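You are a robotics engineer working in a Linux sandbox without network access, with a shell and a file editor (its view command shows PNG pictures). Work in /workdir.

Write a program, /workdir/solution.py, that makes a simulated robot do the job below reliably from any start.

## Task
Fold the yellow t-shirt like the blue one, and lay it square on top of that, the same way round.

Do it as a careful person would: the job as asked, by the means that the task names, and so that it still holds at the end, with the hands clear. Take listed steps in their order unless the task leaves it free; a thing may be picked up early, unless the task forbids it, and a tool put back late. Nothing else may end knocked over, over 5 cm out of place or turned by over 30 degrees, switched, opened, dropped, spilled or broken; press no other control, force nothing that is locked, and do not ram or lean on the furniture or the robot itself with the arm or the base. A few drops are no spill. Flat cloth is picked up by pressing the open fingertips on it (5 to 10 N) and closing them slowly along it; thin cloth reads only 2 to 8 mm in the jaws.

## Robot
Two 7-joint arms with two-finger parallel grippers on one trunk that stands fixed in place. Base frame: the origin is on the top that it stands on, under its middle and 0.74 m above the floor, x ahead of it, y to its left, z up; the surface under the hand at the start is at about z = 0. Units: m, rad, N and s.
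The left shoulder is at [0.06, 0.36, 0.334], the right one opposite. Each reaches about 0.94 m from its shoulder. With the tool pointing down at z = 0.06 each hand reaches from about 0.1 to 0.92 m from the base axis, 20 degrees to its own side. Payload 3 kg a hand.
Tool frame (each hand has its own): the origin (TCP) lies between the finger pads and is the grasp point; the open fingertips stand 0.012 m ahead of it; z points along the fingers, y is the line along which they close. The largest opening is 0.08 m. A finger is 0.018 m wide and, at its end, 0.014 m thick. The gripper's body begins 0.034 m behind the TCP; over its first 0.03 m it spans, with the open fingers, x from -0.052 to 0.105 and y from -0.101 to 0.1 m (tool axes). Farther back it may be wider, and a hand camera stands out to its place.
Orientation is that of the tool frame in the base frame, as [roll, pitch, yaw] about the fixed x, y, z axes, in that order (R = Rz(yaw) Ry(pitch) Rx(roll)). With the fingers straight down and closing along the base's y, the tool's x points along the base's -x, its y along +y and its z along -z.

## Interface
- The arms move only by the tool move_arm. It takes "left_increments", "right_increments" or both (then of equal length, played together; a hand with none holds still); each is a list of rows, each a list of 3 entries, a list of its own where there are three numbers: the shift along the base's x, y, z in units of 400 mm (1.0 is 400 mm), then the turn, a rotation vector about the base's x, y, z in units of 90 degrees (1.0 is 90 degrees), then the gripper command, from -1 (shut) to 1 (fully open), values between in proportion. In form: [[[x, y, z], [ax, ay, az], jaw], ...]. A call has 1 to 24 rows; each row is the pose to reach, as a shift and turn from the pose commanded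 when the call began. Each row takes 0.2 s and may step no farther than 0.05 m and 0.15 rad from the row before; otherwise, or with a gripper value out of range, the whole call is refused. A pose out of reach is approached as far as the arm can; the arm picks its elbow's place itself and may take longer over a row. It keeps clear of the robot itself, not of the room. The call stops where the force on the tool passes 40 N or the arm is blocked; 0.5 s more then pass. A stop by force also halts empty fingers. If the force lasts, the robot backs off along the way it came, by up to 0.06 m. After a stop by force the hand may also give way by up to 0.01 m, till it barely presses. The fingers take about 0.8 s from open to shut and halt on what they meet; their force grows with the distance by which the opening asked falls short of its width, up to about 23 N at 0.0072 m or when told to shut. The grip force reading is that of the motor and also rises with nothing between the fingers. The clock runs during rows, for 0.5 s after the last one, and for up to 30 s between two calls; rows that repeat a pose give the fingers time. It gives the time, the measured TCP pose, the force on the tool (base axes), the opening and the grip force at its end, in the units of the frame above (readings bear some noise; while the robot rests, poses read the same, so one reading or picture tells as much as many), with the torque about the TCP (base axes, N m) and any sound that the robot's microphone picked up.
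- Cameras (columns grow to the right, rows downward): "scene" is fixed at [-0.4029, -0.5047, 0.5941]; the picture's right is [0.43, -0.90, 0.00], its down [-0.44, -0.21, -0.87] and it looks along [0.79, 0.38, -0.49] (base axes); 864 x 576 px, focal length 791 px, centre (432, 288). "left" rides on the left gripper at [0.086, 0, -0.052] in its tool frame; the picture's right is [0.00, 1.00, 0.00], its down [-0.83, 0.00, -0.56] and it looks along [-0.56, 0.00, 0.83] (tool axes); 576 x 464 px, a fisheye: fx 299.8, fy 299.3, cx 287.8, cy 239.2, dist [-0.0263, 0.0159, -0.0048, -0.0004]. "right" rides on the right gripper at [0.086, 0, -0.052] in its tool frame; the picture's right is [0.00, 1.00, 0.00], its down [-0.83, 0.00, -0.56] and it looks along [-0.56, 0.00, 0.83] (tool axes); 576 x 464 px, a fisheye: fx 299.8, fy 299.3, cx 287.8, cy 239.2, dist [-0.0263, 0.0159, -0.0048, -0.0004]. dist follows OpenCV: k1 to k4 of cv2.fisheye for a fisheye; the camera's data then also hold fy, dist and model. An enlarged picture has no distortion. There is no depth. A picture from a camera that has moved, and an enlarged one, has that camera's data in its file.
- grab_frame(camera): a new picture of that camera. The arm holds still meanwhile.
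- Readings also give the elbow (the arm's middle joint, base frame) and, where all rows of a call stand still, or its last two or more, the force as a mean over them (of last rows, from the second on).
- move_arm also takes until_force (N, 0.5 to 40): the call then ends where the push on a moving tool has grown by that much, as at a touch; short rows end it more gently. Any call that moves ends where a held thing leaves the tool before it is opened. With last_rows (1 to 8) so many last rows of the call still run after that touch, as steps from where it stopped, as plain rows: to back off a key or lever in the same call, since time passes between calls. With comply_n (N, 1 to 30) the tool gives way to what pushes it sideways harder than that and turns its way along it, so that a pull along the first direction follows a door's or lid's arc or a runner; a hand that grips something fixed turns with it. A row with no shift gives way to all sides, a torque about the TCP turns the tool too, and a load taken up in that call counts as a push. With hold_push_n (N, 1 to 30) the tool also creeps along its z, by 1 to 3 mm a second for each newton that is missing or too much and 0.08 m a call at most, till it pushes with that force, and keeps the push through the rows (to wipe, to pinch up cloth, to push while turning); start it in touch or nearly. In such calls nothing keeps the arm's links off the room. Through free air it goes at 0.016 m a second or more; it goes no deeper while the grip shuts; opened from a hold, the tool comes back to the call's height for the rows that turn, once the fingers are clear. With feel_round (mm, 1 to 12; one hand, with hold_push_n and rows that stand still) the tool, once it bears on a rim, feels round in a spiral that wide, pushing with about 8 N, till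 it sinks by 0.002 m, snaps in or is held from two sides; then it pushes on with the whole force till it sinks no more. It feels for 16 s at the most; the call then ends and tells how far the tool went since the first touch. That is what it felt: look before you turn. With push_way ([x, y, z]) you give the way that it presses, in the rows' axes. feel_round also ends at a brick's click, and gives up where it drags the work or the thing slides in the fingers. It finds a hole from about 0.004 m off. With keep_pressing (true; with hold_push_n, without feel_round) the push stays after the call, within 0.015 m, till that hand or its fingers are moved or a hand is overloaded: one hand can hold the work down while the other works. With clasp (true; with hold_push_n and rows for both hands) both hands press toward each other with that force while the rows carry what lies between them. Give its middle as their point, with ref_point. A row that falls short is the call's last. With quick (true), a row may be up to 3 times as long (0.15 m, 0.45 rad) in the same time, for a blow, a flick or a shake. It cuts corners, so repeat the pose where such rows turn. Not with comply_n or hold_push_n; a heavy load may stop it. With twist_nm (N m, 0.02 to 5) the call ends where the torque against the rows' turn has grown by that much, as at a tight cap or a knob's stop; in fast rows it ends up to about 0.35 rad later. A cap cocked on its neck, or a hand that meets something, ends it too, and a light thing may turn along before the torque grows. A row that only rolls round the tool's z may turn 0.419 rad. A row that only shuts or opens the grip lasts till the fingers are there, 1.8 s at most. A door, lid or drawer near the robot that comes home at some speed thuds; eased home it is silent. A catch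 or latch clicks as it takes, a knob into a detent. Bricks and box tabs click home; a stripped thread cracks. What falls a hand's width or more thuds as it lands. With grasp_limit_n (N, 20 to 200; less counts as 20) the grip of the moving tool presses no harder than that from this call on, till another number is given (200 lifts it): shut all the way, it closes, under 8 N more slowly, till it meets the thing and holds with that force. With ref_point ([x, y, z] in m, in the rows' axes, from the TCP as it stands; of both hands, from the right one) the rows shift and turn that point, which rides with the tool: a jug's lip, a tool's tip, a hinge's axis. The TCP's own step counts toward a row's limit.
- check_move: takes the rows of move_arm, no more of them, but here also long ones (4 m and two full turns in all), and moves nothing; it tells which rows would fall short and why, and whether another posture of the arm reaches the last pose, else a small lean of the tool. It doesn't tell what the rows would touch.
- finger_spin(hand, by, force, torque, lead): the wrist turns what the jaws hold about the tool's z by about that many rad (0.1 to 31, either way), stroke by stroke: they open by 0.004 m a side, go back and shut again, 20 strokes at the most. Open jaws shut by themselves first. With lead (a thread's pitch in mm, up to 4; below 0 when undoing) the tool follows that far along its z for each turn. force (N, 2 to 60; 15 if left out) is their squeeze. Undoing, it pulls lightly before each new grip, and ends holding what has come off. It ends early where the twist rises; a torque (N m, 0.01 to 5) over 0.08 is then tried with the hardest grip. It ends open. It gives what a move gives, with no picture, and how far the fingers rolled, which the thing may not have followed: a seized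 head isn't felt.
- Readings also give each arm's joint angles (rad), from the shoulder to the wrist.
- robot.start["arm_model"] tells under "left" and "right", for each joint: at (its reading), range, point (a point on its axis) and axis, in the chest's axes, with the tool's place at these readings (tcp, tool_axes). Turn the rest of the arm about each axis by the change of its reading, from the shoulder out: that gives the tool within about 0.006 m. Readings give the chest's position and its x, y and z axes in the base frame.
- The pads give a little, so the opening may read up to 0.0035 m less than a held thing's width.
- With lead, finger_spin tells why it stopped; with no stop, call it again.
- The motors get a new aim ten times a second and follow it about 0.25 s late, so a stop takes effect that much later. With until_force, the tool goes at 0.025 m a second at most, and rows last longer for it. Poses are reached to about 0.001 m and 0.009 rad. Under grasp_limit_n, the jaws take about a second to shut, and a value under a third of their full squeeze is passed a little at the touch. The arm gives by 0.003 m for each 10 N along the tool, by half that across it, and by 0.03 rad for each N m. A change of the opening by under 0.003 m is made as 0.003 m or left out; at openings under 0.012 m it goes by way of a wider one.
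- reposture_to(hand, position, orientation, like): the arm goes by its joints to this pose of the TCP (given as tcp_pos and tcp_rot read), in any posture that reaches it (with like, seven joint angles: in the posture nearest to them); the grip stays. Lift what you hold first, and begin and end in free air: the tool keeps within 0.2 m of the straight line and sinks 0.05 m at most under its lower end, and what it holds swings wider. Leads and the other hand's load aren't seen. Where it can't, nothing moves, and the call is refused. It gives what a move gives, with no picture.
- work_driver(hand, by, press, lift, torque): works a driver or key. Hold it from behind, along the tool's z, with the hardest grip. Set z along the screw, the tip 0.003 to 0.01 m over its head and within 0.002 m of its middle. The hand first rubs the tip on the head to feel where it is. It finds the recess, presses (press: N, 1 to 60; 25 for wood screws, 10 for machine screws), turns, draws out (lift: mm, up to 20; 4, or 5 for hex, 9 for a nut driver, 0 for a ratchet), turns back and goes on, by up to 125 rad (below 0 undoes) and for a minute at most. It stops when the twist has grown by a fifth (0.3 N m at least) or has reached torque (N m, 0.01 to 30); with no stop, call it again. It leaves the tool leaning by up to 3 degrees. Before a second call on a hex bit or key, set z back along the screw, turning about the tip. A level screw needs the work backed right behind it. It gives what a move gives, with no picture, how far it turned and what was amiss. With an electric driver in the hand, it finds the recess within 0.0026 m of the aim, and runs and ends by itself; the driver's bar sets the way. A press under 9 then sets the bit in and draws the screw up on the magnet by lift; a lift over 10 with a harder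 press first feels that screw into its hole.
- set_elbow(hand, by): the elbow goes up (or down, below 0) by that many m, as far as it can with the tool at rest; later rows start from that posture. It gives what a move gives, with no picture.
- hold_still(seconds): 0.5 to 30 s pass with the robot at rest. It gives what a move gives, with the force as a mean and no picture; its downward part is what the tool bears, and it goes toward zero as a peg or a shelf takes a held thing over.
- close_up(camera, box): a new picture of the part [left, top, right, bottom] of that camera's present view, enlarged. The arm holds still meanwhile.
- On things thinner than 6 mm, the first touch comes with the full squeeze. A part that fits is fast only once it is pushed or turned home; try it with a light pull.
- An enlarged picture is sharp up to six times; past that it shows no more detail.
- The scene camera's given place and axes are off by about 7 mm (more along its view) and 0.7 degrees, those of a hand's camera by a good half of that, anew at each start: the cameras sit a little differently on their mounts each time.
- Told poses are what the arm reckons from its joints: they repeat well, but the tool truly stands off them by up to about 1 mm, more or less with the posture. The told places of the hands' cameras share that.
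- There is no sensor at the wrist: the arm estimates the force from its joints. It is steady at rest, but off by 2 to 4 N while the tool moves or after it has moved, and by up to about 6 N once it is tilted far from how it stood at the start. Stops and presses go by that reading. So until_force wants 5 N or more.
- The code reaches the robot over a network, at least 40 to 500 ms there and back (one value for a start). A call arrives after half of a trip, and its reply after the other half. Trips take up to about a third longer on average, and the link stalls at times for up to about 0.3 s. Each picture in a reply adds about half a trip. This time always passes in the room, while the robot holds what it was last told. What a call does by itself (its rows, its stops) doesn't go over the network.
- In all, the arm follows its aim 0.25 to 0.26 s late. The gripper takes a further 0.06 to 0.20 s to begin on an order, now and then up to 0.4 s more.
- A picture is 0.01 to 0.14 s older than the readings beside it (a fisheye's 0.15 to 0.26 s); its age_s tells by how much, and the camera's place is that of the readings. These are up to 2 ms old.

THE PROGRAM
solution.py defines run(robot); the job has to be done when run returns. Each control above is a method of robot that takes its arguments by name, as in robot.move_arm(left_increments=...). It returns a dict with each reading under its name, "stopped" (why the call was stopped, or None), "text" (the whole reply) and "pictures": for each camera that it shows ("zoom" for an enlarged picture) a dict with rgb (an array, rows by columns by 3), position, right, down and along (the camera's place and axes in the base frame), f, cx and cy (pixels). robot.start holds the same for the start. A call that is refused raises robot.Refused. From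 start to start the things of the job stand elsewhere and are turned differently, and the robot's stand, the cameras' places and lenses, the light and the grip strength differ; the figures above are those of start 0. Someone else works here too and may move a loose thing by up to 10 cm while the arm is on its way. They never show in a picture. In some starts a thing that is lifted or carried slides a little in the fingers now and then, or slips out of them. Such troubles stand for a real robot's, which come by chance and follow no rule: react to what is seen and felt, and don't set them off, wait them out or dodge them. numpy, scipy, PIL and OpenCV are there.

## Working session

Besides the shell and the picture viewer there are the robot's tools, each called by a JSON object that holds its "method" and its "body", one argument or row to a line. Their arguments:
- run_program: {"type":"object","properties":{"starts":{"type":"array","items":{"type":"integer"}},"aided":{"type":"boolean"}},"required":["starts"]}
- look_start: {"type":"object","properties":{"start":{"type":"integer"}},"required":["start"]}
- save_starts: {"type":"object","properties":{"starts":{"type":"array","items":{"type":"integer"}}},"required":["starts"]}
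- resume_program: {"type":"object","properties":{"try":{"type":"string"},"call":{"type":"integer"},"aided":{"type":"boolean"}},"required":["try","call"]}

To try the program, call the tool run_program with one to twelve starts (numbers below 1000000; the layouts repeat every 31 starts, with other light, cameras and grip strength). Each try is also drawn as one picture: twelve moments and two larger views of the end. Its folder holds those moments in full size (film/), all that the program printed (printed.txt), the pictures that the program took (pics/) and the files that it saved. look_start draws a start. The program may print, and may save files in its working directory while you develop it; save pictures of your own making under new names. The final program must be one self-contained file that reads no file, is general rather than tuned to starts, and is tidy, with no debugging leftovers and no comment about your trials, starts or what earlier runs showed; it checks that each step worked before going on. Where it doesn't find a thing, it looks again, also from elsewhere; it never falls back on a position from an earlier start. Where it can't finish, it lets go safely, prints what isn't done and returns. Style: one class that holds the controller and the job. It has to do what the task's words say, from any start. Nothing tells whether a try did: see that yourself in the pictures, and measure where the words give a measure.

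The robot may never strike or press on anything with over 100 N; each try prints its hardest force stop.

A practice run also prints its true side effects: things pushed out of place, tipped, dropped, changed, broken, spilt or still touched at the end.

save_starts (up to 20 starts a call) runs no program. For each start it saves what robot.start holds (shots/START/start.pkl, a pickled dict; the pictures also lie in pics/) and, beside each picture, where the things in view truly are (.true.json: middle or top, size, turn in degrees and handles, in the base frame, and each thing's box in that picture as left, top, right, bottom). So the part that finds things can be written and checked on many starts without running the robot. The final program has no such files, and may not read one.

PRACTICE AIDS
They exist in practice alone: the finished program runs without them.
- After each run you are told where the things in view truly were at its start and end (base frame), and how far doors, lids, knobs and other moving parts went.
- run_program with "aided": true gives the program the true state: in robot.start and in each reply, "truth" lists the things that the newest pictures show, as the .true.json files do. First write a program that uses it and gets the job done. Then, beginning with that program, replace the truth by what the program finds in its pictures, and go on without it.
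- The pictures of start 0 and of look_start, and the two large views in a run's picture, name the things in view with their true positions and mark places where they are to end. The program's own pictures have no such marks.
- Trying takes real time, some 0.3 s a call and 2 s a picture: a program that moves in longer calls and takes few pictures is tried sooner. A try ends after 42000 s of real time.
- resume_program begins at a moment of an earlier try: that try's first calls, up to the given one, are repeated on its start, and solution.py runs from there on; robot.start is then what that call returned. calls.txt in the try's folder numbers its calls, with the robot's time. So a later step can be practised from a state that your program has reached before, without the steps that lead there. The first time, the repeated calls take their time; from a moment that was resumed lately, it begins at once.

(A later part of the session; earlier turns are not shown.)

View /workdir/tmp/a.png

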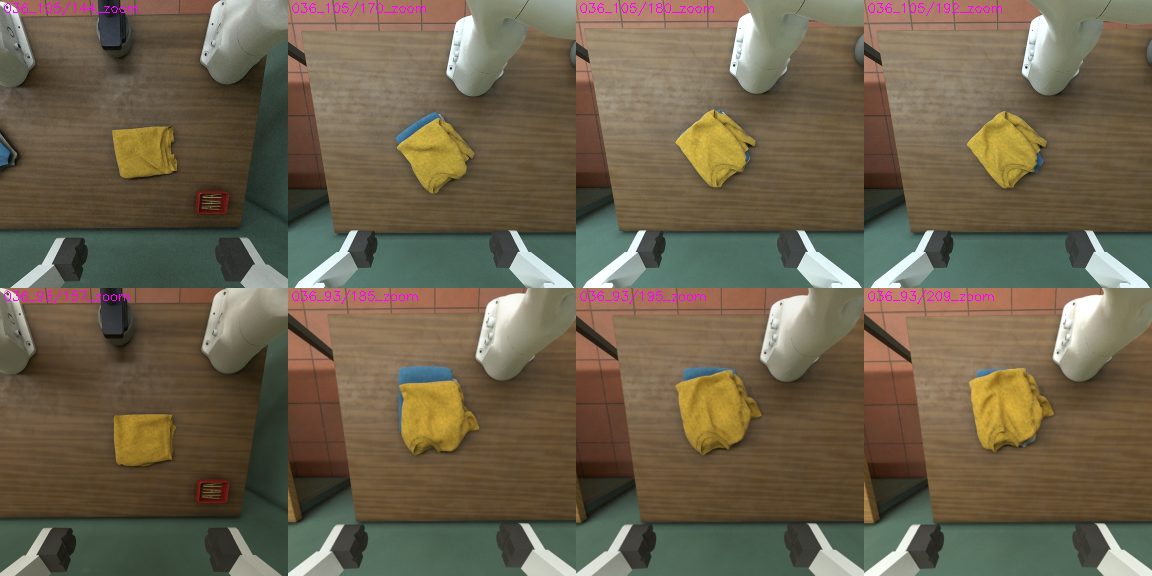

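```bash
cd /workdir; cat src/00_head.py src/30_cloth.py
```

```text
"""Shake out a crumpled t-shirt, fold it like the blue one and lay it on that pile."""
from collections import namedtuple
from itertools import product

import cv2
import numpy as np
from scipy import ndimage
from scipy.optimize import least_squares
from scipy.spatial.transform import Rotation

HANDS = ("left", "right")
SIDE = {"left": 1.0, "right": -1.0}
OTHER = {"left": "right", "right": "left"}

# The right arm with all joints at zero, from its shoulder; the left one is its mirror image.
SHOULDER = np.array([0.06, -0.36, 0.334])
JOINT_POINTS = np.array([[0, 0, 0], [0, 0, 0], [0, 0, 0.316], [0.0825, 0, 0.316], [0, 0, 0.7], [0, 0, 0.7],
                         [-0.088, 0, 0.907]])
JOINT_LOW = np.array([-2.7, -1.6, -2.0, 0.75, -2.7, -0.4, -3.5])
JOINT_HIGH = np.array([2.7, 1.6, 2.0, 2.93, 2.7, 3.0, 1.95])
# Balls that cover an arm: the joint that carries each, its offset from that joint's point, its radius.
BALLS = np.array([
    [0, 0, 0, -0.27, 0.09], [0, 0, 0, -0.13, 0.065], [0, 0, 0.065, 0, 0.065], [0, 0, -0.065, 0, 0.065],
    [1, 0, 0, 0.11, 0.075], [1, 0, 0, 0.21, 0.062], [2, 0.0825, 0.06, 0, 0.062], [2, 0.0825, -0.06, 0, 0.062],
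    [3, -0.0825, 0, 0.09, 0.062], [4, 0, 0, -0.2, 0.068], [4, 0, 0, -0.1, 0.085], [4, 0, 0.075, -0.01, 0.052],
    [4, 0, -0.075, -0.01, 0.052], [5, 0, 0, 0, 0.055], [5, -0.088, 0, -0.015, 0.055], [6, 0, 0, -0.135, 0.06],
    [6, 0, 0.068, -0.067, 0.04], [6, 0, -0.068, -0.067, 0.04], [6, -0.012, 0, -0.06, 0.042],
    [6, 0.086, 0, -0.056, 0.033], [6, 0, 0, -0.012, 0.024]])
TRUNK_BALLS, WRIST_BALLS, HAND_BALLS = slice(0, 5), slice(11, None), slice(16, 20)
MAST = np.array([-0.04, 0.0])
TIP = 0.012
FINGERS_DOWN = np.diag([-1.0, 1.0, -1.0])

# How dearly a hand's yaw, tilt and roll may depart from those asked.
LOOSE, HOLDING, PINCHING, AIMING = (0.1, 0.4, 0.4), (1.5, 1.0, 1.0), (2.0, 2.6, 60.0), (2.0, 10.0, 10.0)

# The grid of all top views, and the heights of the floor and of the pile's top.
CELL = 0.002
MAP = np.stack(np.meshgrid(np.arange(0.0, 0.72, CELL), np.arange(-1.0, 1.0, CELL), indexing="ij"), 2)
FLOOR, PILE_TOP = -0.74, 0.04

# The flat shirt, as depth below the collar's tips and distance from the middle line.
LENGTH = 0.425
COLLAR = np.array([[0.014, 0.06], [0.0, 0.051], [0.012, 0.0], [0.0, -0.051], [0.014, -0.06]])
SHOULDER_SEAM, ARMPIT = np.array([0.043, 0.135]), np.array([0.183, 0.15])
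SLEEVE_EDGES = np.array([[0.015, 0.042], [0.072, 0.1]])
CREASE_GRIP, SHOULDER_GRIP, SLEEVE_GRIP = np.array([[0.05, 0.094], [0.061, 0.125], [0.088, 0.178]])
NECKLINE = ((0.062, 0.045), (0.079, 0.059))

# The jaws read more than this when a pinch has caught the shirt's front and back.
BOTH_LAYERS = 0.0026
# The folded shirt's width between its creases.
WIDTH = 0.164
# The way over which a folded shirt that is drawn by a corner swings in behind it, but for a third.
TRAILER = 0.18

# A folded shirt, with the heading of its collar end; a flat one, with the axes of its depth and side as rows of frame.
Box = namedtuple("Box", "middle heading length width")
Lie = namedtuple("Lie", "collar frame shape corners error")
# Where cloth is laid: the middle of the hands that lay it, the heading in which it trails, and how awkward that is.
Spot = namedtuple("Spot", "middle heading cost")
# A pinch: where, the line along which the jaws close, their gap, the height under the cloth, whether the finger at
# the back of that line keeps its place, the roll that sets the other finger lower, and the least that it must catch.
Grip = namedtuple("Grip", "place out gap level anchored roll least", defaults=(0.0, True, 0.0, 0.0008))


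def unit(v):
    v = np.asarray(v, float)
    return v / (np.linalg.norm(v) + 1e-12)


def heading(v):
    return float(np.arctan2(v[1], v[0]))


def along(angle):
    return np.array([np.cos(angle), np.sin(angle)])


def left_of(v):
    return v[..., ::-1] * [-1, 1]


def axes_of(angle):
    """The matrix that turns level vectors by that angle."""
    return np.column_stack([along(angle), along(angle + np.pi / 2)])


def wrap(angle):
    return (angle + np.pi) % (2 * np.pi) - np.pi


def tool_axes(angles):
    """The tool's axes for yaw, tilt (about the closing line) and roll; all zero is fingers down, camera behind."""
    angles = np.asarray(angles, float)
    turns = Rotation.from_euler("ZYX", angles.reshape(-1, 3)).as_matrix()
    return (turns @ FINGERS_DOWN).reshape(angles.shape + (3,))


class Trouble(Exception):
    """A step did not go as meant; it is tried again from a fresh look."""


class Mess(Trouble):
    """The shirt is not in the shape that a step needs; it has to be shaken out anew."""


class NoWay(Trouble):
    """A planned move is not safe, and nothing has moved."""


class ShirtFolder:
    """The controller of both arms and the job. A pose is x, y, z, yaw, tilt, roll and the jaws' opening."""

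    def __init__(self, robot):
        self.robot = robot
        self.state = robot.start
        self.pose = {}
        self.opening = {h: 0.08 for h in HANDS}
        self.walls = np.array([-0.21, 0.62, -0.56, 0.56])
        self.room = np.ones(MAP.shape[:2])
        self.table = self.pile = self.shirt_at = self.collar = None
        self.face_up = 0.0
        self.failures = 0
        self.chance = np.random.default_rng(0)
        self.read(robot.start)

    def trace(self, *words, **things):
        pass

    # ------------------------------------------------------------ hands at work

    def at(self, hand, place, height, yaw=None, tilt=0.0, opening=None):
        """A pose for a hand; yaw and opening stay as they are unless given."""
        now = self.pose[hand]
        return np.array([*place[:2], height, now[3] if yaw is None else yaw, tilt, 0.0,
                         now[6] if opening is None else opening])

    def go(self, route, stiffness, step=0.045):
        """Plan and follow a route whose poses have the same stiffness for both hands."""
        self.follow(self.clear([(route, stiffness)]), step)

    def clear(self, options, detour=False, easy=1.2, patience=1):
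        """The planned form of the first easy one of some routes, or else of the easiest."""
        least, best = np.inf, None
        for route, stiffness in options:
            cost, eased = self.plan(route, {h: stiffness for h in route}, detour, patience)
            if cost < least:
                least, best = cost, eased
            if least < easy * len(route) ** 2:
                break
        if best is None:
            raise NoWay("no clear way for the arms")
        return best

    def reach(self, hand, place, least=0.33):
        """How awkward a place on the table is for a hand: 0 where it is neither too near nor too far."""
        radius = np.linalg.norm(np.asarray(place) - self.shoulder(hand), axis=-1)
        crowding = 0.24 - np.linalg.norm(np.asarray(place) - self.shoulder(OTHER[hand]), axis=-1)
        return np.maximum(0, np.maximum.reduce([least - radius, radius - 0.77, crowding]))

    def between(self, hand, first, last):
        """A pose halfway between two, turned much like the lower one, that keeps away from the hand's shoulder."""
        pose = (first + last) / 2
        pose[3] += 0.35 * (last[3] - first[3]) * np.sign(first[2] - last[2])
        arm = pose[:2] - self.shoulder(hand)
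        pose[:2] += unit(arm) * max(0, 0.4 - np.linalg.norm(arm))
        return pose

    def parking(self, places, levels):
        """Routes that raise the hands to look down at places: both at once, or either of them first."""
        route = {}
        for h, pose in self.pose.items():
            risen = np.r_[pose[:2], max(pose[2], min(pose[2] + 0.05, 0.14)), pose[3:]]
            end = self.at(h, places[h], levels[h], yaw=0.0, tilt=0.87 - levels[h], opening=0.08)
            if np.abs(end - pose).max() > 0.025:
                route[h] = [risen, self.between(h, risen, end), end]
        options = [(route, [HOLDING, LOOSE, AIMING])]
        if len(route) == 2:
            options += [({h: poses[:1] * 2 + poses[1:] if h == late else poses + poses[-1:] for h, poses in route.items()},
                         [HOLDING, LOOSE, LOOSE, AIMING]) for late in HANDS]
        return options

    def park(self, over=None, height=0.52):
        """Raise both hands to look down, each at its half of the table or one of them at a place; gives that hand."""
        low, high = self.walls[2:] + [0.19, -0.19]
        places, near = {h: (0.38, np.clip(0.34 * SIDE[h], low, high)) for h in HANDS}, None
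        if over is not None:
            near = HANDS[int(over[1] < np.clip(0, low + 0.42, high - 0.42))]
            places[near] = (np.clip(over[0] + 0.03, 0.36, 0.42), np.clip(over[1], low, high))
            places[OTHER[near]] = (0.38, np.clip(-SIDE[near] * max(0.34, 0.42 - SIDE[near] * over[1]), low, high))
        for attempt in range(3):
            options = self.parking(places, {h: height if h == near else 0.52 for h in HANDS})
            try:
                if options[0][0]:
                    self.follow(self.clear(options, patience=1 + 2 * attempt))
                break
            except NoWay:
                if attempt == 2:
                    raise
                self.free_arms()
        for h in HANDS:
            if abs(self.state[h + "_joint angles"][2]) > 0.5:
                self.straighten(h, self.pose[h])
        return near

    def free_arms(self):
        """Bring each hand by itself, turned as it may, to open air in front of its shoulder."""
        for h in sorted(HANDS, key=lambda h: -self.pose[h][2]):
            ends = [self.at(h, (x, y * SIDE[h]), z) for x, y, z in product((0.38, 0.3), (0.22, 0.32), (0.4, 0.25))]
            try:
                self.follow(self.clear([({h: [self.at(h, self.pose[h], max(self.pose[h][2], 0.12)), end]}, [LOOSE] * 2)
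                                        for end in ends]))
                self.straighten(h, self.pose[h])
            except NoWay:
                pass

    def straighten(self, hand, pose):
        """Go to a pose by the joints, with the elbow upright."""
        turn = heading(pose[:2] - self.shoulder(hand)) * -SIDE[hand]
        orientation = Rotation.from_matrix(tool_axes(pose[3:6])).as_euler("xyz")
        try:
            self.read(self.robot.reposture_to(hand=hand, position=pose[:3].tolist(), orientation=orientation.tolist(),
                                              like=[turn, -0.4, 0, 2.0, 0, 2.0, turn]))
        except self.robot.Refused:
            pass

    def approach(self, options, **effort):
        """The route for the best of some options, each the hands' grips and ways onward (x, y, z, turn, roll)."""
        routes = []
        for grips, ways in options:
            route = {}
            for h, grip in grips.items():
                yaw = heading(grip.out) + np.pi / 2
                route[h] = [np.array([*grip.place, height, yaw, 0.0, grip.roll, grip.gap])
                            for height in (max(grip.level, PILE_TOP) + 0.05, grip.level + TIP + 0.004)]
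                route[h] += [np.array([*row[:3], yaw + row[3], 0.0, sum(row[4:]), 0.0]) for row in ways.get(h, ())]
            routes.append((route, [LOOSE, HOLDING, PINCHING] + [HOLDING] * (len(route[h]) - 2)))
        try:
            return self.clear(routes, True, **effort)
        except NoWay:
            if any(self.holds(h) for h in HANDS):
                raise
            self.park()
            return self.clear(routes, True, **effort)

    def press(self, route, push=6.0):
        """Go down an approach, and lower the open fingertips till they bear on the cloth or skim the bare table.

        The force reading wavers on a hard top, so a push is also judged by how far the arm gives under it."""
        self.follow({h: poses[:2] for h, poses in route.items()})
        idle = {h: self.state[h + "_ft_force"][2] for h in route}
        shares = np.linspace(0, 1, 7)[1:, None]
        goals = {h: poses[2] + [0, 0, 0.002, 0, 0, 0, 0] for h, poses in route.items()}
        lowest = {h: 0.0015 + np.abs(tool_axes(goal[3:6])[2]) @ [0.009, goal[6] / 2 + 0.01, TIP] for h, goal in goals.items()}
        gives = {h: 0.0008 * np.linalg.norm(goal[:2] - self.shoulder(h)) for h, goal in goals.items()}
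        touched = self.send({h: self.pose[h] + shares * (goals[h] - self.pose[h]) for h in route}, until_force=8)["stopped"]
        if max(self.pose[h][2] - goals[h][2] for h in route) > 0.016:
            raise Trouble("something stands under a hand")
        aims = {h: (self.pose if touched else goals)[h][2] for h in route}
        drops = {h: 0.001 if touched else 0.0042 for h in route}
        for _ in range(8):
            drops = {h: min(drop, self.pose[h][2] - lowest[h]) for h, drop in drops.items()}
            aims = {h: aim - drops.get(h, 0) for h, aim in aims.items()}
            if self.send({h: self.pose[h] - np.outer([0.6, 1.0], drop * np.eye(7)[2]) for h, drop in drops.items()})["stopped"]:
                raise Trouble("a hand met the table too hard")
            pushes = {h: max(self.state[h + "_ft_force"][2] - idle[h], (self.pose[h][2] - aims[h]) / gives[h]) for h in route}
            self.trace("press", z=np.array([self.pose[h][2] for h in route]) * 1000, push=np.array([self.state[h + "_ft_force"][2] - idle[h] for h in route]), gave=np.array([self.pose[h][2] - aims[h] for h in route]) * 1000)
            drops = {h: np.clip((push - now) * gives[h], -0.0015, 0.003) for h, now in pushes.items()
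                     if now > 1.7 * push or now < 0.7 * push and self.pose[h][2] > lowest[h] + 0.0002}
            if not drops:
                return

    def either_hand(self, grip, way):
        """The options for one hand's work, the hand that reaches better first."""
        places = np.vstack([grip.place, way[:, :2]])
        hands = sorted(HANDS, key=lambda h: self.reach(h, places).max() + self.reach(h, grip.place, 0.42) - 0.02 * SIDE[h] * places[:, 1].mean())
        return [({h: grip}, {h: way}) for h in hands]

    def take(self, *options, **effort):
        """Pinch the cloth as in the best of the options; gives the poses of the ways onward."""
        route = self.approach(options, **effort)
        grips = next(grips for grips, _ in options if grips.keys() == route.keys()
                     and all(np.allclose(grips[h].place, route[h][1, :2]) for h in grips))
        self.press(route)
        rows, steps = {}, int(max(grip.gap for grip in grips.values()) / 0.009)
        for h, grip in grips.items():
            rows[h] = np.tile(self.pose[h], (steps + 2, 1))
            rows[h][:, 6] = np.r_[np.linspace(grip.gap, 0.0125, steps + 1)[1:], 0, 0]
            shares = np.minimum(1 - rows[h][:, 6] / grip.gap, 0.85)
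            rows[h][:, :2] -= np.outer(shares * (grip.gap / 2 if grip.anchored else 0.003), grip.out)
        if self.send(rows)["stopped"]:
            raise Trouble("a hand met the table too hard")
        self.trace("pinched")
        if not all(self.holds(h, grip.least) for h, grip in grips.items()):
            self.put({h: self.pose[h] + np.outer([0, 0.03], [*(grip.anchored * grip.out), 1, 0, 0, 0, 0])
                      for h, grip in grips.items()})
            raise Trouble("a pinch caught too little")
        return {h: poses[3:] for h, poses in route.items()}

    def holds(self, hand, least=0.0008):
        return self.opening[hand] == 0 and least < self.state[hand + "_width"] < 0.025

    def release(self, hands, opening=0.04):
        self.send({h: np.r_[self.pose[h][:6], opening][None] for h in hands})

    @staticmethod
    def and_off(way, sweep=0.04):
        """A way with one more row, that far on and 3 cm up, for the hand to leave by."""
        way = np.vstack([way, way[-1]])
        way[-1, :3] += [*(sweep * unit(way[-2, :2] - way[-4, :2])), 0.03]
        return way

    def put(self, route, step=0.025):
        """Follow a route, and open the jaws on its last leg, so that the pinched edge falls forward."""
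        self.follow({h: poses[:-1] for h, poses in route.items()}, step)
        shares = np.tile([0, 0, 0.1, 0.45, 0.8, 1.0], (7, 1)).T
        shares[:, 2] **= 3
        rows = {h: self.pose[h] + shares * np.clip(poses[-1] - poses[-2], -0.15, 0.15) for h, poses in route.items()}
        self.send({h: np.column_stack([poses[:, :6], np.full(len(poses), 0.025)]) for h, poses in rows.items()})

    def let_go(self):
        """Bring whatever hangs from the hands down to the table, and open them."""
        high = sorted((h for h in HANDS if self.holds(h) and self.pose[h][2] > 0.1), key=lambda h: abs(self.pose[h][1]))
        for h in HANDS:
            if self.opening[h] < 0.02 and h not in high[:1]:
                self.release([h])
        for h in high[:1]:
            spot = self.free_spot()
            try:
                self.go({h: [self.at(h, spot, max(self.pose[h][2], 0.3)), self.at(h, spot - [0.04, 0], 0.08)]}, [LOOSE] * 2)
            except Trouble:
                pass
            self.shirt_at = self.pose[h][:2]
            self.release([h])

    def free_spot(self):
        """A free place on the table that both hands reach well."""
        spots = np.column_stack([np.full(41, 0.38), np.linspace(-0.2, 0.2, 41)])
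        middle = np.clip(0, *(self.walls[2:] + [0.55, -0.55]))
        return spots[np.argmax(np.minimum(self.room_at(spots), 0.15) - 0.2 * np.abs(spots[:, 1] - middle))]

    def stretch(self, limit):
        """Draw the hands apart, to a limit or till the cloth is taut; gives their distance without the stretch."""
        hand = min(HANDS, key=lambda h: abs(self.pose[h][1]))
        apart = self.pose[hand][:3] - self.pose[OTHER[hand]][:3]
        way = np.r_[limit * unit(apart) - apart, 0, 0, 0, 0]
        self.send({hand: self.pose[hand] + np.outer(np.linspace(0, 1, 7)[1:], way)}, until_force=5)
        self.trace("state", span=np.linalg.norm(self.pose["left"][:3] - self.pose["right"][:3]))
        if not all(self.holds(h) for h in HANDS):
            raise Mess("the shirt slipped from the fingers")
        return 0.93 * np.linalg.norm(self.pose["left"][:3] - self.pose["right"][:3])

    @staticmethod
    def placed(middles, angles, point):
        """A point, given as ahead and to the left, of each of many things that lie at those places and headings."""
        ahead = along(angles).T
        return middles + point[0] * ahead + point[1] * left_of(ahead)

    def find_spot(self, span, trail, cloth, wanted):
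        """Where to lay cloth held by two hands: their middle and the heading in which it trails away from them.

        cloth lists its points as distance outward and to the left, and how far each may lie past the table's edge;
        both hands should reach the point wanted."""
        x, y, angle = (g.ravel() for g in np.meshgrid(np.arange(0.15, 0.4, 0.01), np.arange(-0.6, 0.6, 0.01),
                                                      np.arange(-0.3, 0.31, 0.05)))
        middles = np.column_stack([x, y])
        cost = 0.04 * angle ** 2 + 0.01 * np.abs(y) - 0.1 * np.minimum(x, 0.3)
        cost += 0.4 * sum(self.reach(h, self.placed(middles, angle, wanted)) for h in HANDS)
        far, right, left = self.table
        for *point, overhang in cloth:
            points = self.placed(middles, angle, point)
            cost += np.maximum(0, 0.035 - self.room_at(points))
            cost += np.maximum(0, points[:, 0] - min(far + overhang, self.walls[1] - 0.05))
        for h in HANDS:
            end, start = (self.placed(middles, angle, (outward, SIDE[h] * span / 2)) for outward in (0.02, trail))
            near, wide = (np.linalg.norm(points - self.shoulder(h), axis=1) for points in (end, start))
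            cost += 0.3 * self.reach(h, end) + np.maximum(0, 0.25 - near) + 0.5 * np.maximum(0, wide - 0.74)
            cost += np.maximum(0, start[:, 0] - self.walls[1] + 0.06)
            cost += 2 * np.maximum(0, np.maximum(end[:, 1] - left, right - end[:, 1]) + 0.09)
        best = np.argmin(cost)
        self.trace("spot", x=x[best], y=y[best], angle=angle[best], cost=cost[best])
        return Spot(middles[best], angle[best], cost[best])

    def laying(self, spot, span, depth, turn):
        """The hands' way, as rows of x, y, z, turn, that hangs cloth free and trails it onto the table at a spot."""
        way = {}
        for h in HANDS:
            end = spot.middle + axes_of(spot.heading) @ [0, SIDE[h] * span / 2]
            first = min(depth + 0.04, (self.walls[1] - 0.06 - end[0]) / np.cos(spot.heading))
            stations = [(first - 0.02, depth + 0.07), (first, depth + 0.015), (0.85 * first, 0.8 * depth), (0.05, 0.04),
                        (0.02, 0.022)]
            way[h] = [(*(end + outward * along(spot.heading)), height, turn) for outward, height in stations]
        return way

    def lay(self, spot, span, depth):
        """Lay down what the two hands hold, and let go."""
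        turn = wrap(spot.heading + np.pi / 2 - heading(self.pose["left"][:2] - self.pose["right"][:2]))
        way = self.laying(spot, span, depth, turn)
        route = {h: [self.at(h, row, row[2], self.pose[h][3] + row[3]) for row in way[h]] for h in HANDS}
        route = self.clear([(route, [stiffness] * 5) for stiffness in (HOLDING, LOOSE)])
        self.follow({h: poses[:1] for h, poses in route.items()}, 0.04)
        self.trace("hanging")
        self.follow({h: poses[1:] for h, poses in route.items()}, 0.03)
        self.release(route)
```

```bash
cd /workdir; for r in 028 029 030 031 032 033 034 035 036; do for d in runs/${r}_start*; do echo "$d: $(grep -E 'folding|square|check|TROUBLE' $d/log.txt | sed 's/ l:\[.*//; s/pile=\[[^]]*\]//; s/end=\[[^]]*\]//' | awk '{$2=""; printf "%s | ", $0}' | cut -c1-620)"; done; done
```

```text
runs/028_start11: 578.9  folding off=[0. 0.] | 612.0  state TROUBLE check the shirt is not folded neatly | 
runs/028_start12: 468.8  folding off=[0. 0.] | 483.3  state TROUBLE stack a hand fell short of its way | 490.4  state TROUBLE stack a hand fell short of its way | 503.9  state TROUBLE stack the shirt is not folded neatly | 
runs/028_start13: 606.5  state TROUBLE fold_side the shirt does not come to lie flat | 
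runs/028_start22: 347.8  folding off=[0. 0.] | 379.7  check front=0.234 offset=[-0.016 0.011] bare=0.488 shift=[-0.002 -0.01 ] turn=0.051 sides=0.047 | 379.7  state TROUBLE check the collar does not show in the middle | 
runs/028_start5: 75.9  state TROUBLE shake_out the shirt slipped from the fingers | 664.1  state TROUBLE fold_side the shirt does not come to lie flat | 
runs/028_start8: 341.1  folding off=[0. 0.] | 370.2  state TROUBLE check the shirt is not folded neatly | 
runs/029_start0: 
runs/029_start1: 
runs/029_start10: 
runs/029_start11: 
runs/029_start2: 
runs/029_start3: 
runs/029_start4: 
runs/029_start5: 
runs/029_start6: 
runs/029_start7: 
runs/029_start8: 
runs/029_start9: 
runs/030_start12: 
runs/030_start13: 
runs/030_start14: 
runs/030_start15: 
runs/030_start16: 
runs/030_start17: 
runs/030_start18: 
runs/030_start19: 
runs/030_start20: 
runs/030_start21: 
runs/031_start22: 
runs/031_start23: 
runs/031_start24: 
runs/031_start25: 
runs/031_start26: 
runs/031_start27: 
runs/031_start28: 
runs/031_start29: 
runs/031_start30: 
runs/032_start31: 313.1  state TROUBLE stack no clear way for the arms | 398.3  folding lead=right drawn=[-0.216 -0.178] | 440.3  square box=[ 0.207 -0.582 0.153 0.215 0.183] shift=[ 0.023 -0.016] turn=-0.076 | 461.6  square box=[ 0.22 -0.586 0.122 0.216 0.193] shift=[ 0.011 -0.011] turn=-0.045 | 470.4  check front=0.279 offset=[-0.001 0.017] bare=0.011 lowest=[-0.009 0.014] | 470.4  state TROUBLE check the collar does not show in the middle | 
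runs/032_start42: 391.6  folding lead=right drawn=[-0.217 0.021] | 427.9  square box=[ 0.277 -0.419 -0.421 0.207 0.191] shift=[ 0.04 -0.021] turn=-0.126 | 453.1  square box=[ 0.283 -0.44 -0.363 0.209 0.204] shift=[ 0.024 -0.007] turn=-0.184 | 476.6  square box=[ 0.284 -0.442 -0.429 0.211 0.2 ] shift=[ 0.022 -0.006] turn=-0.118 | 498.6  square box=[ 0.289 -0.445 -0.436 0.213 0.203] shift=[ 0.017 -0.006] turn=-0.111 | 515.1  state TROUBLE square_up the shirt does not lie square on the pile | 
runs/032_start43: 310.5  folding lead=right drawn=[-0.088 -0.266] | 342.9  square box=[ 0.29 -0.508 0.648 0.207 0.194] shift=[ 0.023 -0.009] turn=-0.094 | 362.8  square box=[ 0.307 -0.503 0.561 0.212 0.193] shift=[ 0.006 -0.004] turn=-0.008 | 375.2  check front=0.628 offset=[-0.015 0.012] bare=0.0 lowest=[-0.009 0.035] | 375.2  state TROUBLE check the shirt does not lie square on the pile | 
runs/032_start45: 142.1  state TROUBLE fold_side the shirt does not come to lie flat | 365.4  folding lead=left drawn=[-0.123 0.102] | 394.3  square box=[ 0.275 -0.253 0.112 0.201 0.195] shift=[0.008 0.014] turn=0.066 | 411.5  square box=[ 0.279 -0.251 0.128 0.206 0.196] shift=[0.004 0.013] turn=0.05 | 430.6  square box=[ 0.28 -0.249 0.159 0.208 0.203] shift=[0.003 0.011] turn=0.019 | 438.5  check front=0.217 offset=[-0.019 -0.006] bare=0.027 lowest=[ 0.015 -0.009] | 438.5  state TROUBLE check the collar does not show in the middle | 
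runs/032_start50: 449.9  state TROUBLE stack a hand fell short of its way | 518.8  folding lead=left drawn=[-0.195 0.043] | 526.1  state TROUBLE stack stopped in row 14 (right hand): the force on the tool passed its limit at 52 N (the readings are from after the stop); the commanded pose is now the measured one | 548.8  state TROUBLE stack the shirt is not folded neatly | 
runs/032_start59: 54.7  state TROUBLE shake_out the shirt does not hang from the hand | 59.4  state TROUBLE shake_out no clear way for the arms | 59.4  state TROUBLE shake_out no clear way for the arms | 59.4  state TROUBLE shake_out no clear way for the arms | 59.4  state TROUBLE shake_out no clear way for the arms | 59.4  state TROUBLE shake_out no clear way for the arms | 59.4  state TROUBLE shake_out no clear way for the arms | 59.4  state TROUBLE shake_out no clear way for the arms | 59.4  state TROUBLE shake_out no clear way for the arms | 
runs/033_start33: 152.8  state TROUBLE fold_side something stands under a hand | 247.3  state TROUBLE fold_side something stands under a hand | 289.5  state TROUBLE fold_side the shirt does not come to lie flat | 
runs/033_start40: 332.4  folding lead=left drawn=[0. 0.] | 365.7  square miss=0.014 shift=[-0.004 0.005] turn=0.039 | 365.7  check front=0.87 offset=[-0.002 0.004] bare=0.0 rough=0.06300000101327896 miss=0.013 turn=-0.034 size=[0.234 0.188] | 
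runs/033_start47: 316.8  folding lead=left drawn=[0. 0.] | 347.6  square miss=0.014 shift=[0.004 0.003] turn=-0.029 | 347.6  state TROUBLE check the shirt is not folded neatly | 
runs/033_start55: 382.3  folding lead=right drawn=[0. 0.] | 415.5  square miss=0.028 shift=[0.007 0.016] turn=0.126 | 442.8  square miss=0.023 shift=[-0.001 0. ] turn=0.017 | 442.8  state TROUBLE check the shirt is not folded neatly | 
runs/033_start56: 403.6  state TROUBLE fold_side the shirt does not come to lie flat | 
runs/033_start60: 422.9  state TROUBLE fold_side the shirt does not come to lie flat | 
runs/034_start37: 165.7  state TROUBLE open_out a pinch caught too little | 458.7  folding lead=left drawn=[-0.139 0.017] | 485.1  square miss=0.019 shift=[-0.006 0.019] turn=0.068 | 506.8  square miss=0.019 shift=[-0.006 0.009] turn=0.027 | 541.2  state TROUBLE check the shirt is not folded neatly | 
runs/034_start44: 19.8  state TROUBLE shake_out a hand met the table too hard | 158.9  state TROUBLE open_out the shirt slipped from the fingers | 327.9  state TROUBLE fold_side the shirt does not come to lie flat | 
runs/034_start73: 315.7  state TROUBLE stack a pinch caught too little | 359.8  folding lead=right drawn=[-0.089 0.041] | 386.6  square miss=0.017 shift=[-0.009 -0. ] turn=0.079 | 386.6  state TROUBLE check the shirt is not folded neatly | 
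runs/034_start86: 247.7  state TROUBLE fold_side a pinch caught too little | 281.0  state TROUBLE fold_side a pinch caught too little | 448.5  state TROUBLE fold_side the shirt does not come to lie flat | 
runs/034_start90: 385.4  folding lead=right drawn=[-0.209 -0.061] | 416.6  square miss=0.025 shift=[-0.022 -0.009] turn=0.007 | 435.9  square miss=0.017 shift=[-0.005 -0.003] turn=0.009 | 435.9  state TROUBLE check the shirt is not folded neatly | 457.5  state TROUBLE shake_out the shirt does not hang from the hand | 
runs/034_start91: 474.9  folding lead=left drawn=[0. 0.] | 501.2  square miss=0.014 shift=[0.001 0.005] turn=-0.014 | 501.2  check front=0.749 offset=[-0.003 0.003] bare=0.0 rough=0.08399999886751175 miss=0.014 turn=0.014 size=[0.226 0.196] | 
runs/035_start104: 349.3  folding lead=right drawn=[0. 0.] | 378.0  square miss=0.024 shift=[-0.002 0.004] turn=0.07 | 380.0  state TROUBLE check the shirt is not folded neatly | 
runs/035_start64: 332.3  state TROUBLE stack a pinch caught too little | 380.6  folding lead=left drawn=[0. 0.] | 412.9  square miss=0.028 shift=[-0.001 -0.016] turn=-0.058 | 412.9  check front=0.871 offset=[0.001 0.007] bare=0.003 rough=0.06700000166893005 miss=0.028 turn=0.063 size=[0.243 0.197] | 420.2  state TROUBLE check the shirt does not lie square on the pile | 
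runs/035_start68: 421.0  state TROUBLE fold_side the shirt does not come to lie flat | 
runs/035_start74: 345.3  state TROUBLE open_out the shirt does not come to hang by its corners | 735.6  state TROUBLE fold_side the shirt does not come to lie flat | 
runs/035_start75: 355.2  state TROUBLE fold_side the shirt does not come to lie flat | 
runs/035_start76: 304.8  state TROUBLE fold_side the shirt does not come to lie flat | 
runs/036_start105: 376.4  folding lead=right drawn=[-0.068 -0.188] | 412.2  square miss=0.03 shift=[-0.028 -0.013] turn=-0.032 | 431.0  square miss=0.038 shift=[-0.008 -0.013] turn=-0.114 | 450.5  state TROUBLE check the shirt is not folded neatly | 
runs/036_start106: 328.1  state TROUBLE fold_side the shirt does not come to lie flat | 
runs/036_start107: 100.0  state TROUBLE shake_out stopped in row 14 (right hand): the held thing left the tool; the commanded pose is now the measured one | 
runs/036_start93: 363.1  state TROUBLE stack a pinch caught too little | 438.2  folding lead=right drawn=[-0.25 -0.202] | 477.1  square miss=0.063 shift=[-0.027 -0.024] turn=0.045 | 500.7  square miss=0.055 shift=[-0.011 -0.012] turn=-0.144 | 531.5  state TROUBLE check the shirt is not folded neatly | 
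runs/036_start95: 371.2  folding lead=left drawn=[0. 0.] | 384.4  state TROUBLE stack a hand fell short of its way | 407.5  state TROUBLE stack the shirt is not folded neatly | 
runs/036_start99: 473.0  state TROUBLE stack the shirt is not folded neatly | 
```

```bash
cd /workdir; cat src/10_arm.py
```

```text
    # ------------------------------------------------------------------ moving

    def read(self, reply):
        """Take over a reply's readings, with each yaw counted as the wrist has wound it."""
        self.state = reply
        for h in HANDS:
            place, joints = np.array(reply[h + "_tcp_pos"], float), reply[h + "_joint angles"]
            axes = Rotation.from_euler("xyz", reply[h + "_tcp_rot"]).as_matrix()
            angles = Rotation.from_matrix(axes @ FINGERS_DOWN).as_euler("ZYX")
            wound = heading(place[:2] - self.shoulder(h)) + SIDE[h] * joints[6]
            angles[0] = wound + wrap(angles[0] - wound)
            self.pose[h] = np.r_[place, angles, self.opening[h]]
        return reply

    @staticmethod
    def shoulder(hand):
        return SHOULDER[:2] * [1, -SIDE[hand]]

    def send(self, rows, **options):
        """One call of move_arm through the poses rows[hand]."""
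        for h, poses in rows.items():
            shifts = (poses[:, :3] - self.pose[h][:3]) / 0.4
            turns = Rotation.from_matrix(tool_axes(poses[:, 3:6]) @ tool_axes(self.pose[h][3:6]).T).as_rotvec()
            jaws = np.clip(poses[:, 6] / 0.04 - 1, -1, 1)
            options[h + "_increments"] = [[s.tolist(), (t / (np.pi / 2)).tolist(), float(j)]
                                          for s, t, j in zip(shifts, turns, jaws)]
            self.opening[h] = float(poses[-1, 6])
        return self.read(self.robot.move_arm(**options))

    def follow(self, route, step=0.045):
        """Move through the poses route[hand], both hands in step; step is the way per row, for each leg."""
        chains = {h: np.vstack([self.pose[h], poses]) for h, poses in route.items()}
        legs = np.abs(np.diff(np.stack(list(chains.values())), axis=1))
        counts = np.maximum(np.linalg.norm(legs[..., :3], axis=2) / step, legs[..., 3:6].sum(2) / 0.14).max(0)
        rows = {h: self.spread(chain, np.ceil(counts + 1e-6).astype(int)) for h, chain in chains.items()}
        total = len(next(iter(rows.values())))
        for part in np.array_split(np.arange(total), -(-total // 24)):
            reply = self.send({h: poses[part] for h, poses in rows.items()})
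            if reply["stopped"]:
                raise Trouble(reply["stopped"])
            if any(np.linalg.norm(self.pose[h][:3] - rows[h][part[-1], :3]) > 0.02 for h in rows):
                self.trace("short", [line for line in reply["text"].splitlines() if "reach" in line])
                raise Trouble("a hand fell short of its way")

    @staticmethod
    def spread(chain, counts):
        """The poses along a chain (second last axis) with counts[i] steps on leg i."""
        legs = np.repeat(np.arange(len(counts)), counts)
        share = np.concatenate([np.arange(1, n + 1) / n for n in counts])[:, None]
        return chain[..., legs, :] * (1 - share) + chain[..., legs + 1, :] * share

    # ---------------------------------------------------------------- planning

    @staticmethod
    def links(joints):
        """Each joint's point and axes for a batch of right-arm postures; the last point is the TCP."""
        x, y, z = (np.tile(axis, (len(joints), 1)) for axis in np.eye(3))
        point, points, frames = np.tile(SHOULDER, (len(joints), 1)), [], []
        for i, (dx, _, dz) in enumerate(np.diff(JOINT_POINTS, axis=0, prepend=0)):
            point = point + dx * x + dz * z
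            c, s = np.cos(joints[:, i:i + 1]), np.sin(joints[:, i:i + 1])
            if i % 2:
                x, z = c * x - s * z, s * x + c * z
            else:
                x, y = c * x + s * y, c * y - s * x
            points.append(point)
            frames.append(np.stack([x, y, z], 2))
        return np.stack(points, 1), np.stack(frames, 1)

    def foresee(self, hand, poses):
        """The joints, the balls and the tool's lag as the arm follows each of a batch of ways by least motion."""
        flip = -SIDE[hand]
        places, axes = poses[..., :3] * [1, flip, 1], tool_axes(poses[..., 3:6] * [flip, 1, flip])
        joints = np.tile(self.state[hand + "_joint angles"], (len(poses), 1))
        points, frames = self.links(joints)
        carrier, way = BALLS[:, 0].astype(int), []
        for i in range(poses.shape[1]):
            hinges = frames[:, np.arange(7), :, [2, 1, 2, 1, 2, 1, 2]].swapaxes(0, 1)
            slope = np.concatenate([np.cross(hinges, points[:, 6:] - points), hinges], 2)
            turn = axes[:, i] @ frames[:, 6].swapaxes(1, 2)
            twist = (turn - turn.swapaxes(1, 2))[:, [2, 0, 1], [1, 2, 0]] / 2
            miss = np.concatenate([places[:, i] - points[:, 6], twist], 1)[..., None]
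            joints = joints + (slope @ np.linalg.solve(slope.swapaxes(1, 2) @ slope + 2e-4 * np.eye(6), miss))[..., 0]
            points, frames = self.links(joints)
            balls = points[:, carrier] + (frames[:, carrier] * BALLS[:, None, 1:4]).sum(3)
            way.append((joints, balls * [1, flip, 1], np.linalg.norm(places[:, i] - points[:, 6], axis=1)))
        return [np.stack(part, 1) for part in zip(*way)]

    def faults(self, ways):
        """How far, in metres, each step of a batch of ways comes within the margins of each kind of danger."""
        def gaps(a, b, radii_a, radii_b):
            squares = (a * a).sum(3)[..., None] + (b * b).sum(3)[..., None, :] - 2 * a @ b.swapaxes(2, 3)
            return (np.sqrt(np.abs(squares)) - radii_b).min(3) - radii_a

        radii, found, bodies = BALLS[:, 4], [], []
        for h in HANDS:
            if h not in ways:
                bodies.append(self.foresee(h, self.pose[h][None, None])[1])
                continue
            joints, balls, lag = self.foresee(h, ways[h])
            x, y, z = np.moveaxis(balls, 3, 0)
            ground = np.maximum(0, PILE_TOP - self.room_at(balls[..., :2]))
            ground += 0.025 * (self.room_at(ways[h][..., None, :2]) == 0)
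            room = np.minimum.reduce([x - self.walls[0], self.walls[1] - x, y - self.walls[2], self.walls[3] - y])
            found += [0.15 * np.maximum(JOINT_LOW - joints, joints - JOINT_HIGH), lag[..., None] - 0.006,
                      2 * (radii + 0.006 - room)[..., 4:], radii + 0.055 - np.hypot(x - MAST[0], y - MAST[1]),
                      radii + 0.075 - np.linalg.norm(balls - [0, 0, 0.06], axis=3),
                      np.maximum(radii + 0.008 - z, radii + ground - z)[..., HAND_BALLS],
                      0.025 - gaps(balls[:, :, WRIST_BALLS], balls[:, :, TRUNK_BALLS], radii[WRIST_BALLS],
                                   radii[TRUNK_BALLS])]
            bodies.append(balls)
        found.append(1.5 * (0.025 - gaps(*bodies, radii, radii)))
        return np.stack([np.linalg.norm(np.maximum(f, 0), axis=2) for f in found], 2)

    def leanings(self, route, weights):
        """First guesses at the hands' turns: none, wrists drawn back into easy reach, and wrists leaning apart too."""
        guesses = np.zeros((3,) + weights.shape)
        for i, (h, poses) in enumerate(route.items()):
            arm = poses[:, :2] - self.shoulder(h)
            radius = np.linalg.norm(arm, axis=1, keepdims=True)
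            span = np.hypot(radius - 0.088, poses[:, 2:3] - 0.127)
            gap = poses[:, :2] - route.get(OTHER[h], poses)[:, :2]
            reaching = arm / radius * (np.clip(span, 0.27, 0.68) - span) / 0.2
            parting = 2 * gap * (np.linalg.norm(gap, axis=1, keepdims=True) < 0.22)
            for guess, lean in zip(guesses[1:], (reaching, reaching + parting)):
                ahead = along(poses[:, 3]).T
                guess[i, :, 1] = 1.2 * (lean * ahead).sum(1)
                guess[i, :, 2] = -(lean * left_of(ahead)).sum(1) * (weights[i, :, 2] < 20)
        return guesses

    def ease(self, route, stiffness, rounds, scatter=False):
        """Turn the hands of a route as little as keeps the arms clear; gives route, cost and worst fault."""
        hands = list(route)
        chains = np.stack([np.vstack([self.pose[h], route[h]]) for h in hands])
        legs = np.abs(np.diff(chains, axis=1))
        lengths = np.linalg.norm(legs[..., :3], axis=2)
        counts = np.ceil(np.maximum(lengths / 0.05, legs[..., 3:6].sum(2) / 0.25).max(0) + 1e-6).astype(int)
        weights = np.array([stiffness[h] for h in hands], float)
        steady = 0.08 / (lengths[:, 1:, None] + 0.02)
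        present = self.faults({h: self.pose[h][None, None] for h in hands})

        def errors(turns):
            tried = np.repeat(chains[None], len(turns), 0)
            tried[:, :, 1:, 3:6] += turns
            faults = self.faults({h: self.spread(tried[:, i], counts) for i, h in enumerate(hands)})
            faults = np.maximum(faults - present * 0.7 ** np.arange(faults.shape[1])[:, None], 0)
            parts = (turns * weights, np.diff(turns, axis=2) * steady, 80 * faults)
            return np.concatenate([p.reshape(len(turns), -1) for p in parts], 1), faults.max((1, 2)), tried

        def best_of(options):
            found = errors(options)
            best = np.argmin((found[0] ** 2).sum(1))
            return options[best], *(part[best] for part in found)

        def random_turns(count):
            knots = self.chance.normal(0, 0.35, (count, len(hands), 4, 3)) * self.chance.random((count, len(hands), 1, 1))
            return ndimage.zoom(knots, (1, 1, weights.shape[1] / 4, 1), order=1) * (weights < 20)

        guesses = self.leanings(route, weights)
        turns, error, worst, tried = best_of(np.repeat(guesses, 30, 0) + 1.5 * random_turns(90) if scatter else guesses)
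        nudges = 0.02 * np.eye(turns.size).reshape((-1,) + turns.shape)
        stuck = False
        for _ in range(rounds):
            if worst < 0.001 and not turns.any() or stuck and worst < 0.008:
                break
            if stuck:
                moves = random_turns(120)
            else:
                slope = (errors(turns + nudges)[0] - error) / 0.02
                moves = np.array([np.linalg.solve(slope @ slope.T + damping * np.eye(turns.size), -slope @ error)
                                  for damping in (0.01, 0.3, 2, 10, 60, 400)])
            before = error @ error
            moves = np.clip(moves, -0.5, 0.5).reshape((-1,) + turns.shape)
            turns, error, worst, tried = best_of(np.concatenate([turns[None], turns + moves]))
            stuck = error @ error > 0.98 * before or error @ error > 0.9 * before and worst > 0.02 and not stuck
        return {h: tried[i, 1:] for i, h in enumerate(hands)}, error @ error + 0.004 * counts.sum() + (worst / 0.006) ** 2, worst

    def plan(self, route, stiffness, detour, patience):
        """The cost and the best form of a route; with a detour to its start, the hands may be turned by half turns."""
        route = {h: np.array(poses, float) for h, poses in route.items()}
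        choices = []
        for h, poses in route.items():
            arm = np.arctan2(*(poses[:, :2] - self.shoulder(h)).T[::-1])
            middle = np.mean(arm - poses[:, 3]) - 0.78 * SIDE[h]
            choices.append(sorted(np.pi * np.arange(-6, 7), key=lambda turn: abs(turn - middle))[:2] if detour else [0.0])
        variants = [{h: poses * [1, 1, 1, 1, np.cos(turn), np.cos(turn), 1] + turn * np.eye(7)[3]
                     for (h, poses), turn in zip(route.items(), choice)} for choice in product(*choices)]
        if detour:
            variants = [{h: np.vstack([self.between(h, self.pose[h], poses[0]), poses]) for h, poses in variant.items()}
                        for variant in variants]
        if len(variants) > 2:
            variants.sort(key=lambda variant: self.ease(variant, stiffness, 3)[1])
        eased, totals = [], np.zeros(len(variants))
        for attempt in range(patience * len(variants)):
            i = attempt if attempt < len(variants) else self.chance.choice(np.argsort(totals)[:2 + attempt % 3])
            eased.append(self.ease(variants[i], stiffness, 18, scatter=attempt >= len(variants)))
            totals[i] = min(totals[i] or np.inf, eased[-1][1])
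            best, cost, worst = min(eased, key=lambda found: found[1])
            if attempt >= detour and worst < 0.009 and (patience == 1 or cost < 9 + 0.3 * attempt):
                break
        self.trace("plan", cost=cost, worst=worst)
        return (cost if worst < 0.02 else np.inf), best
```

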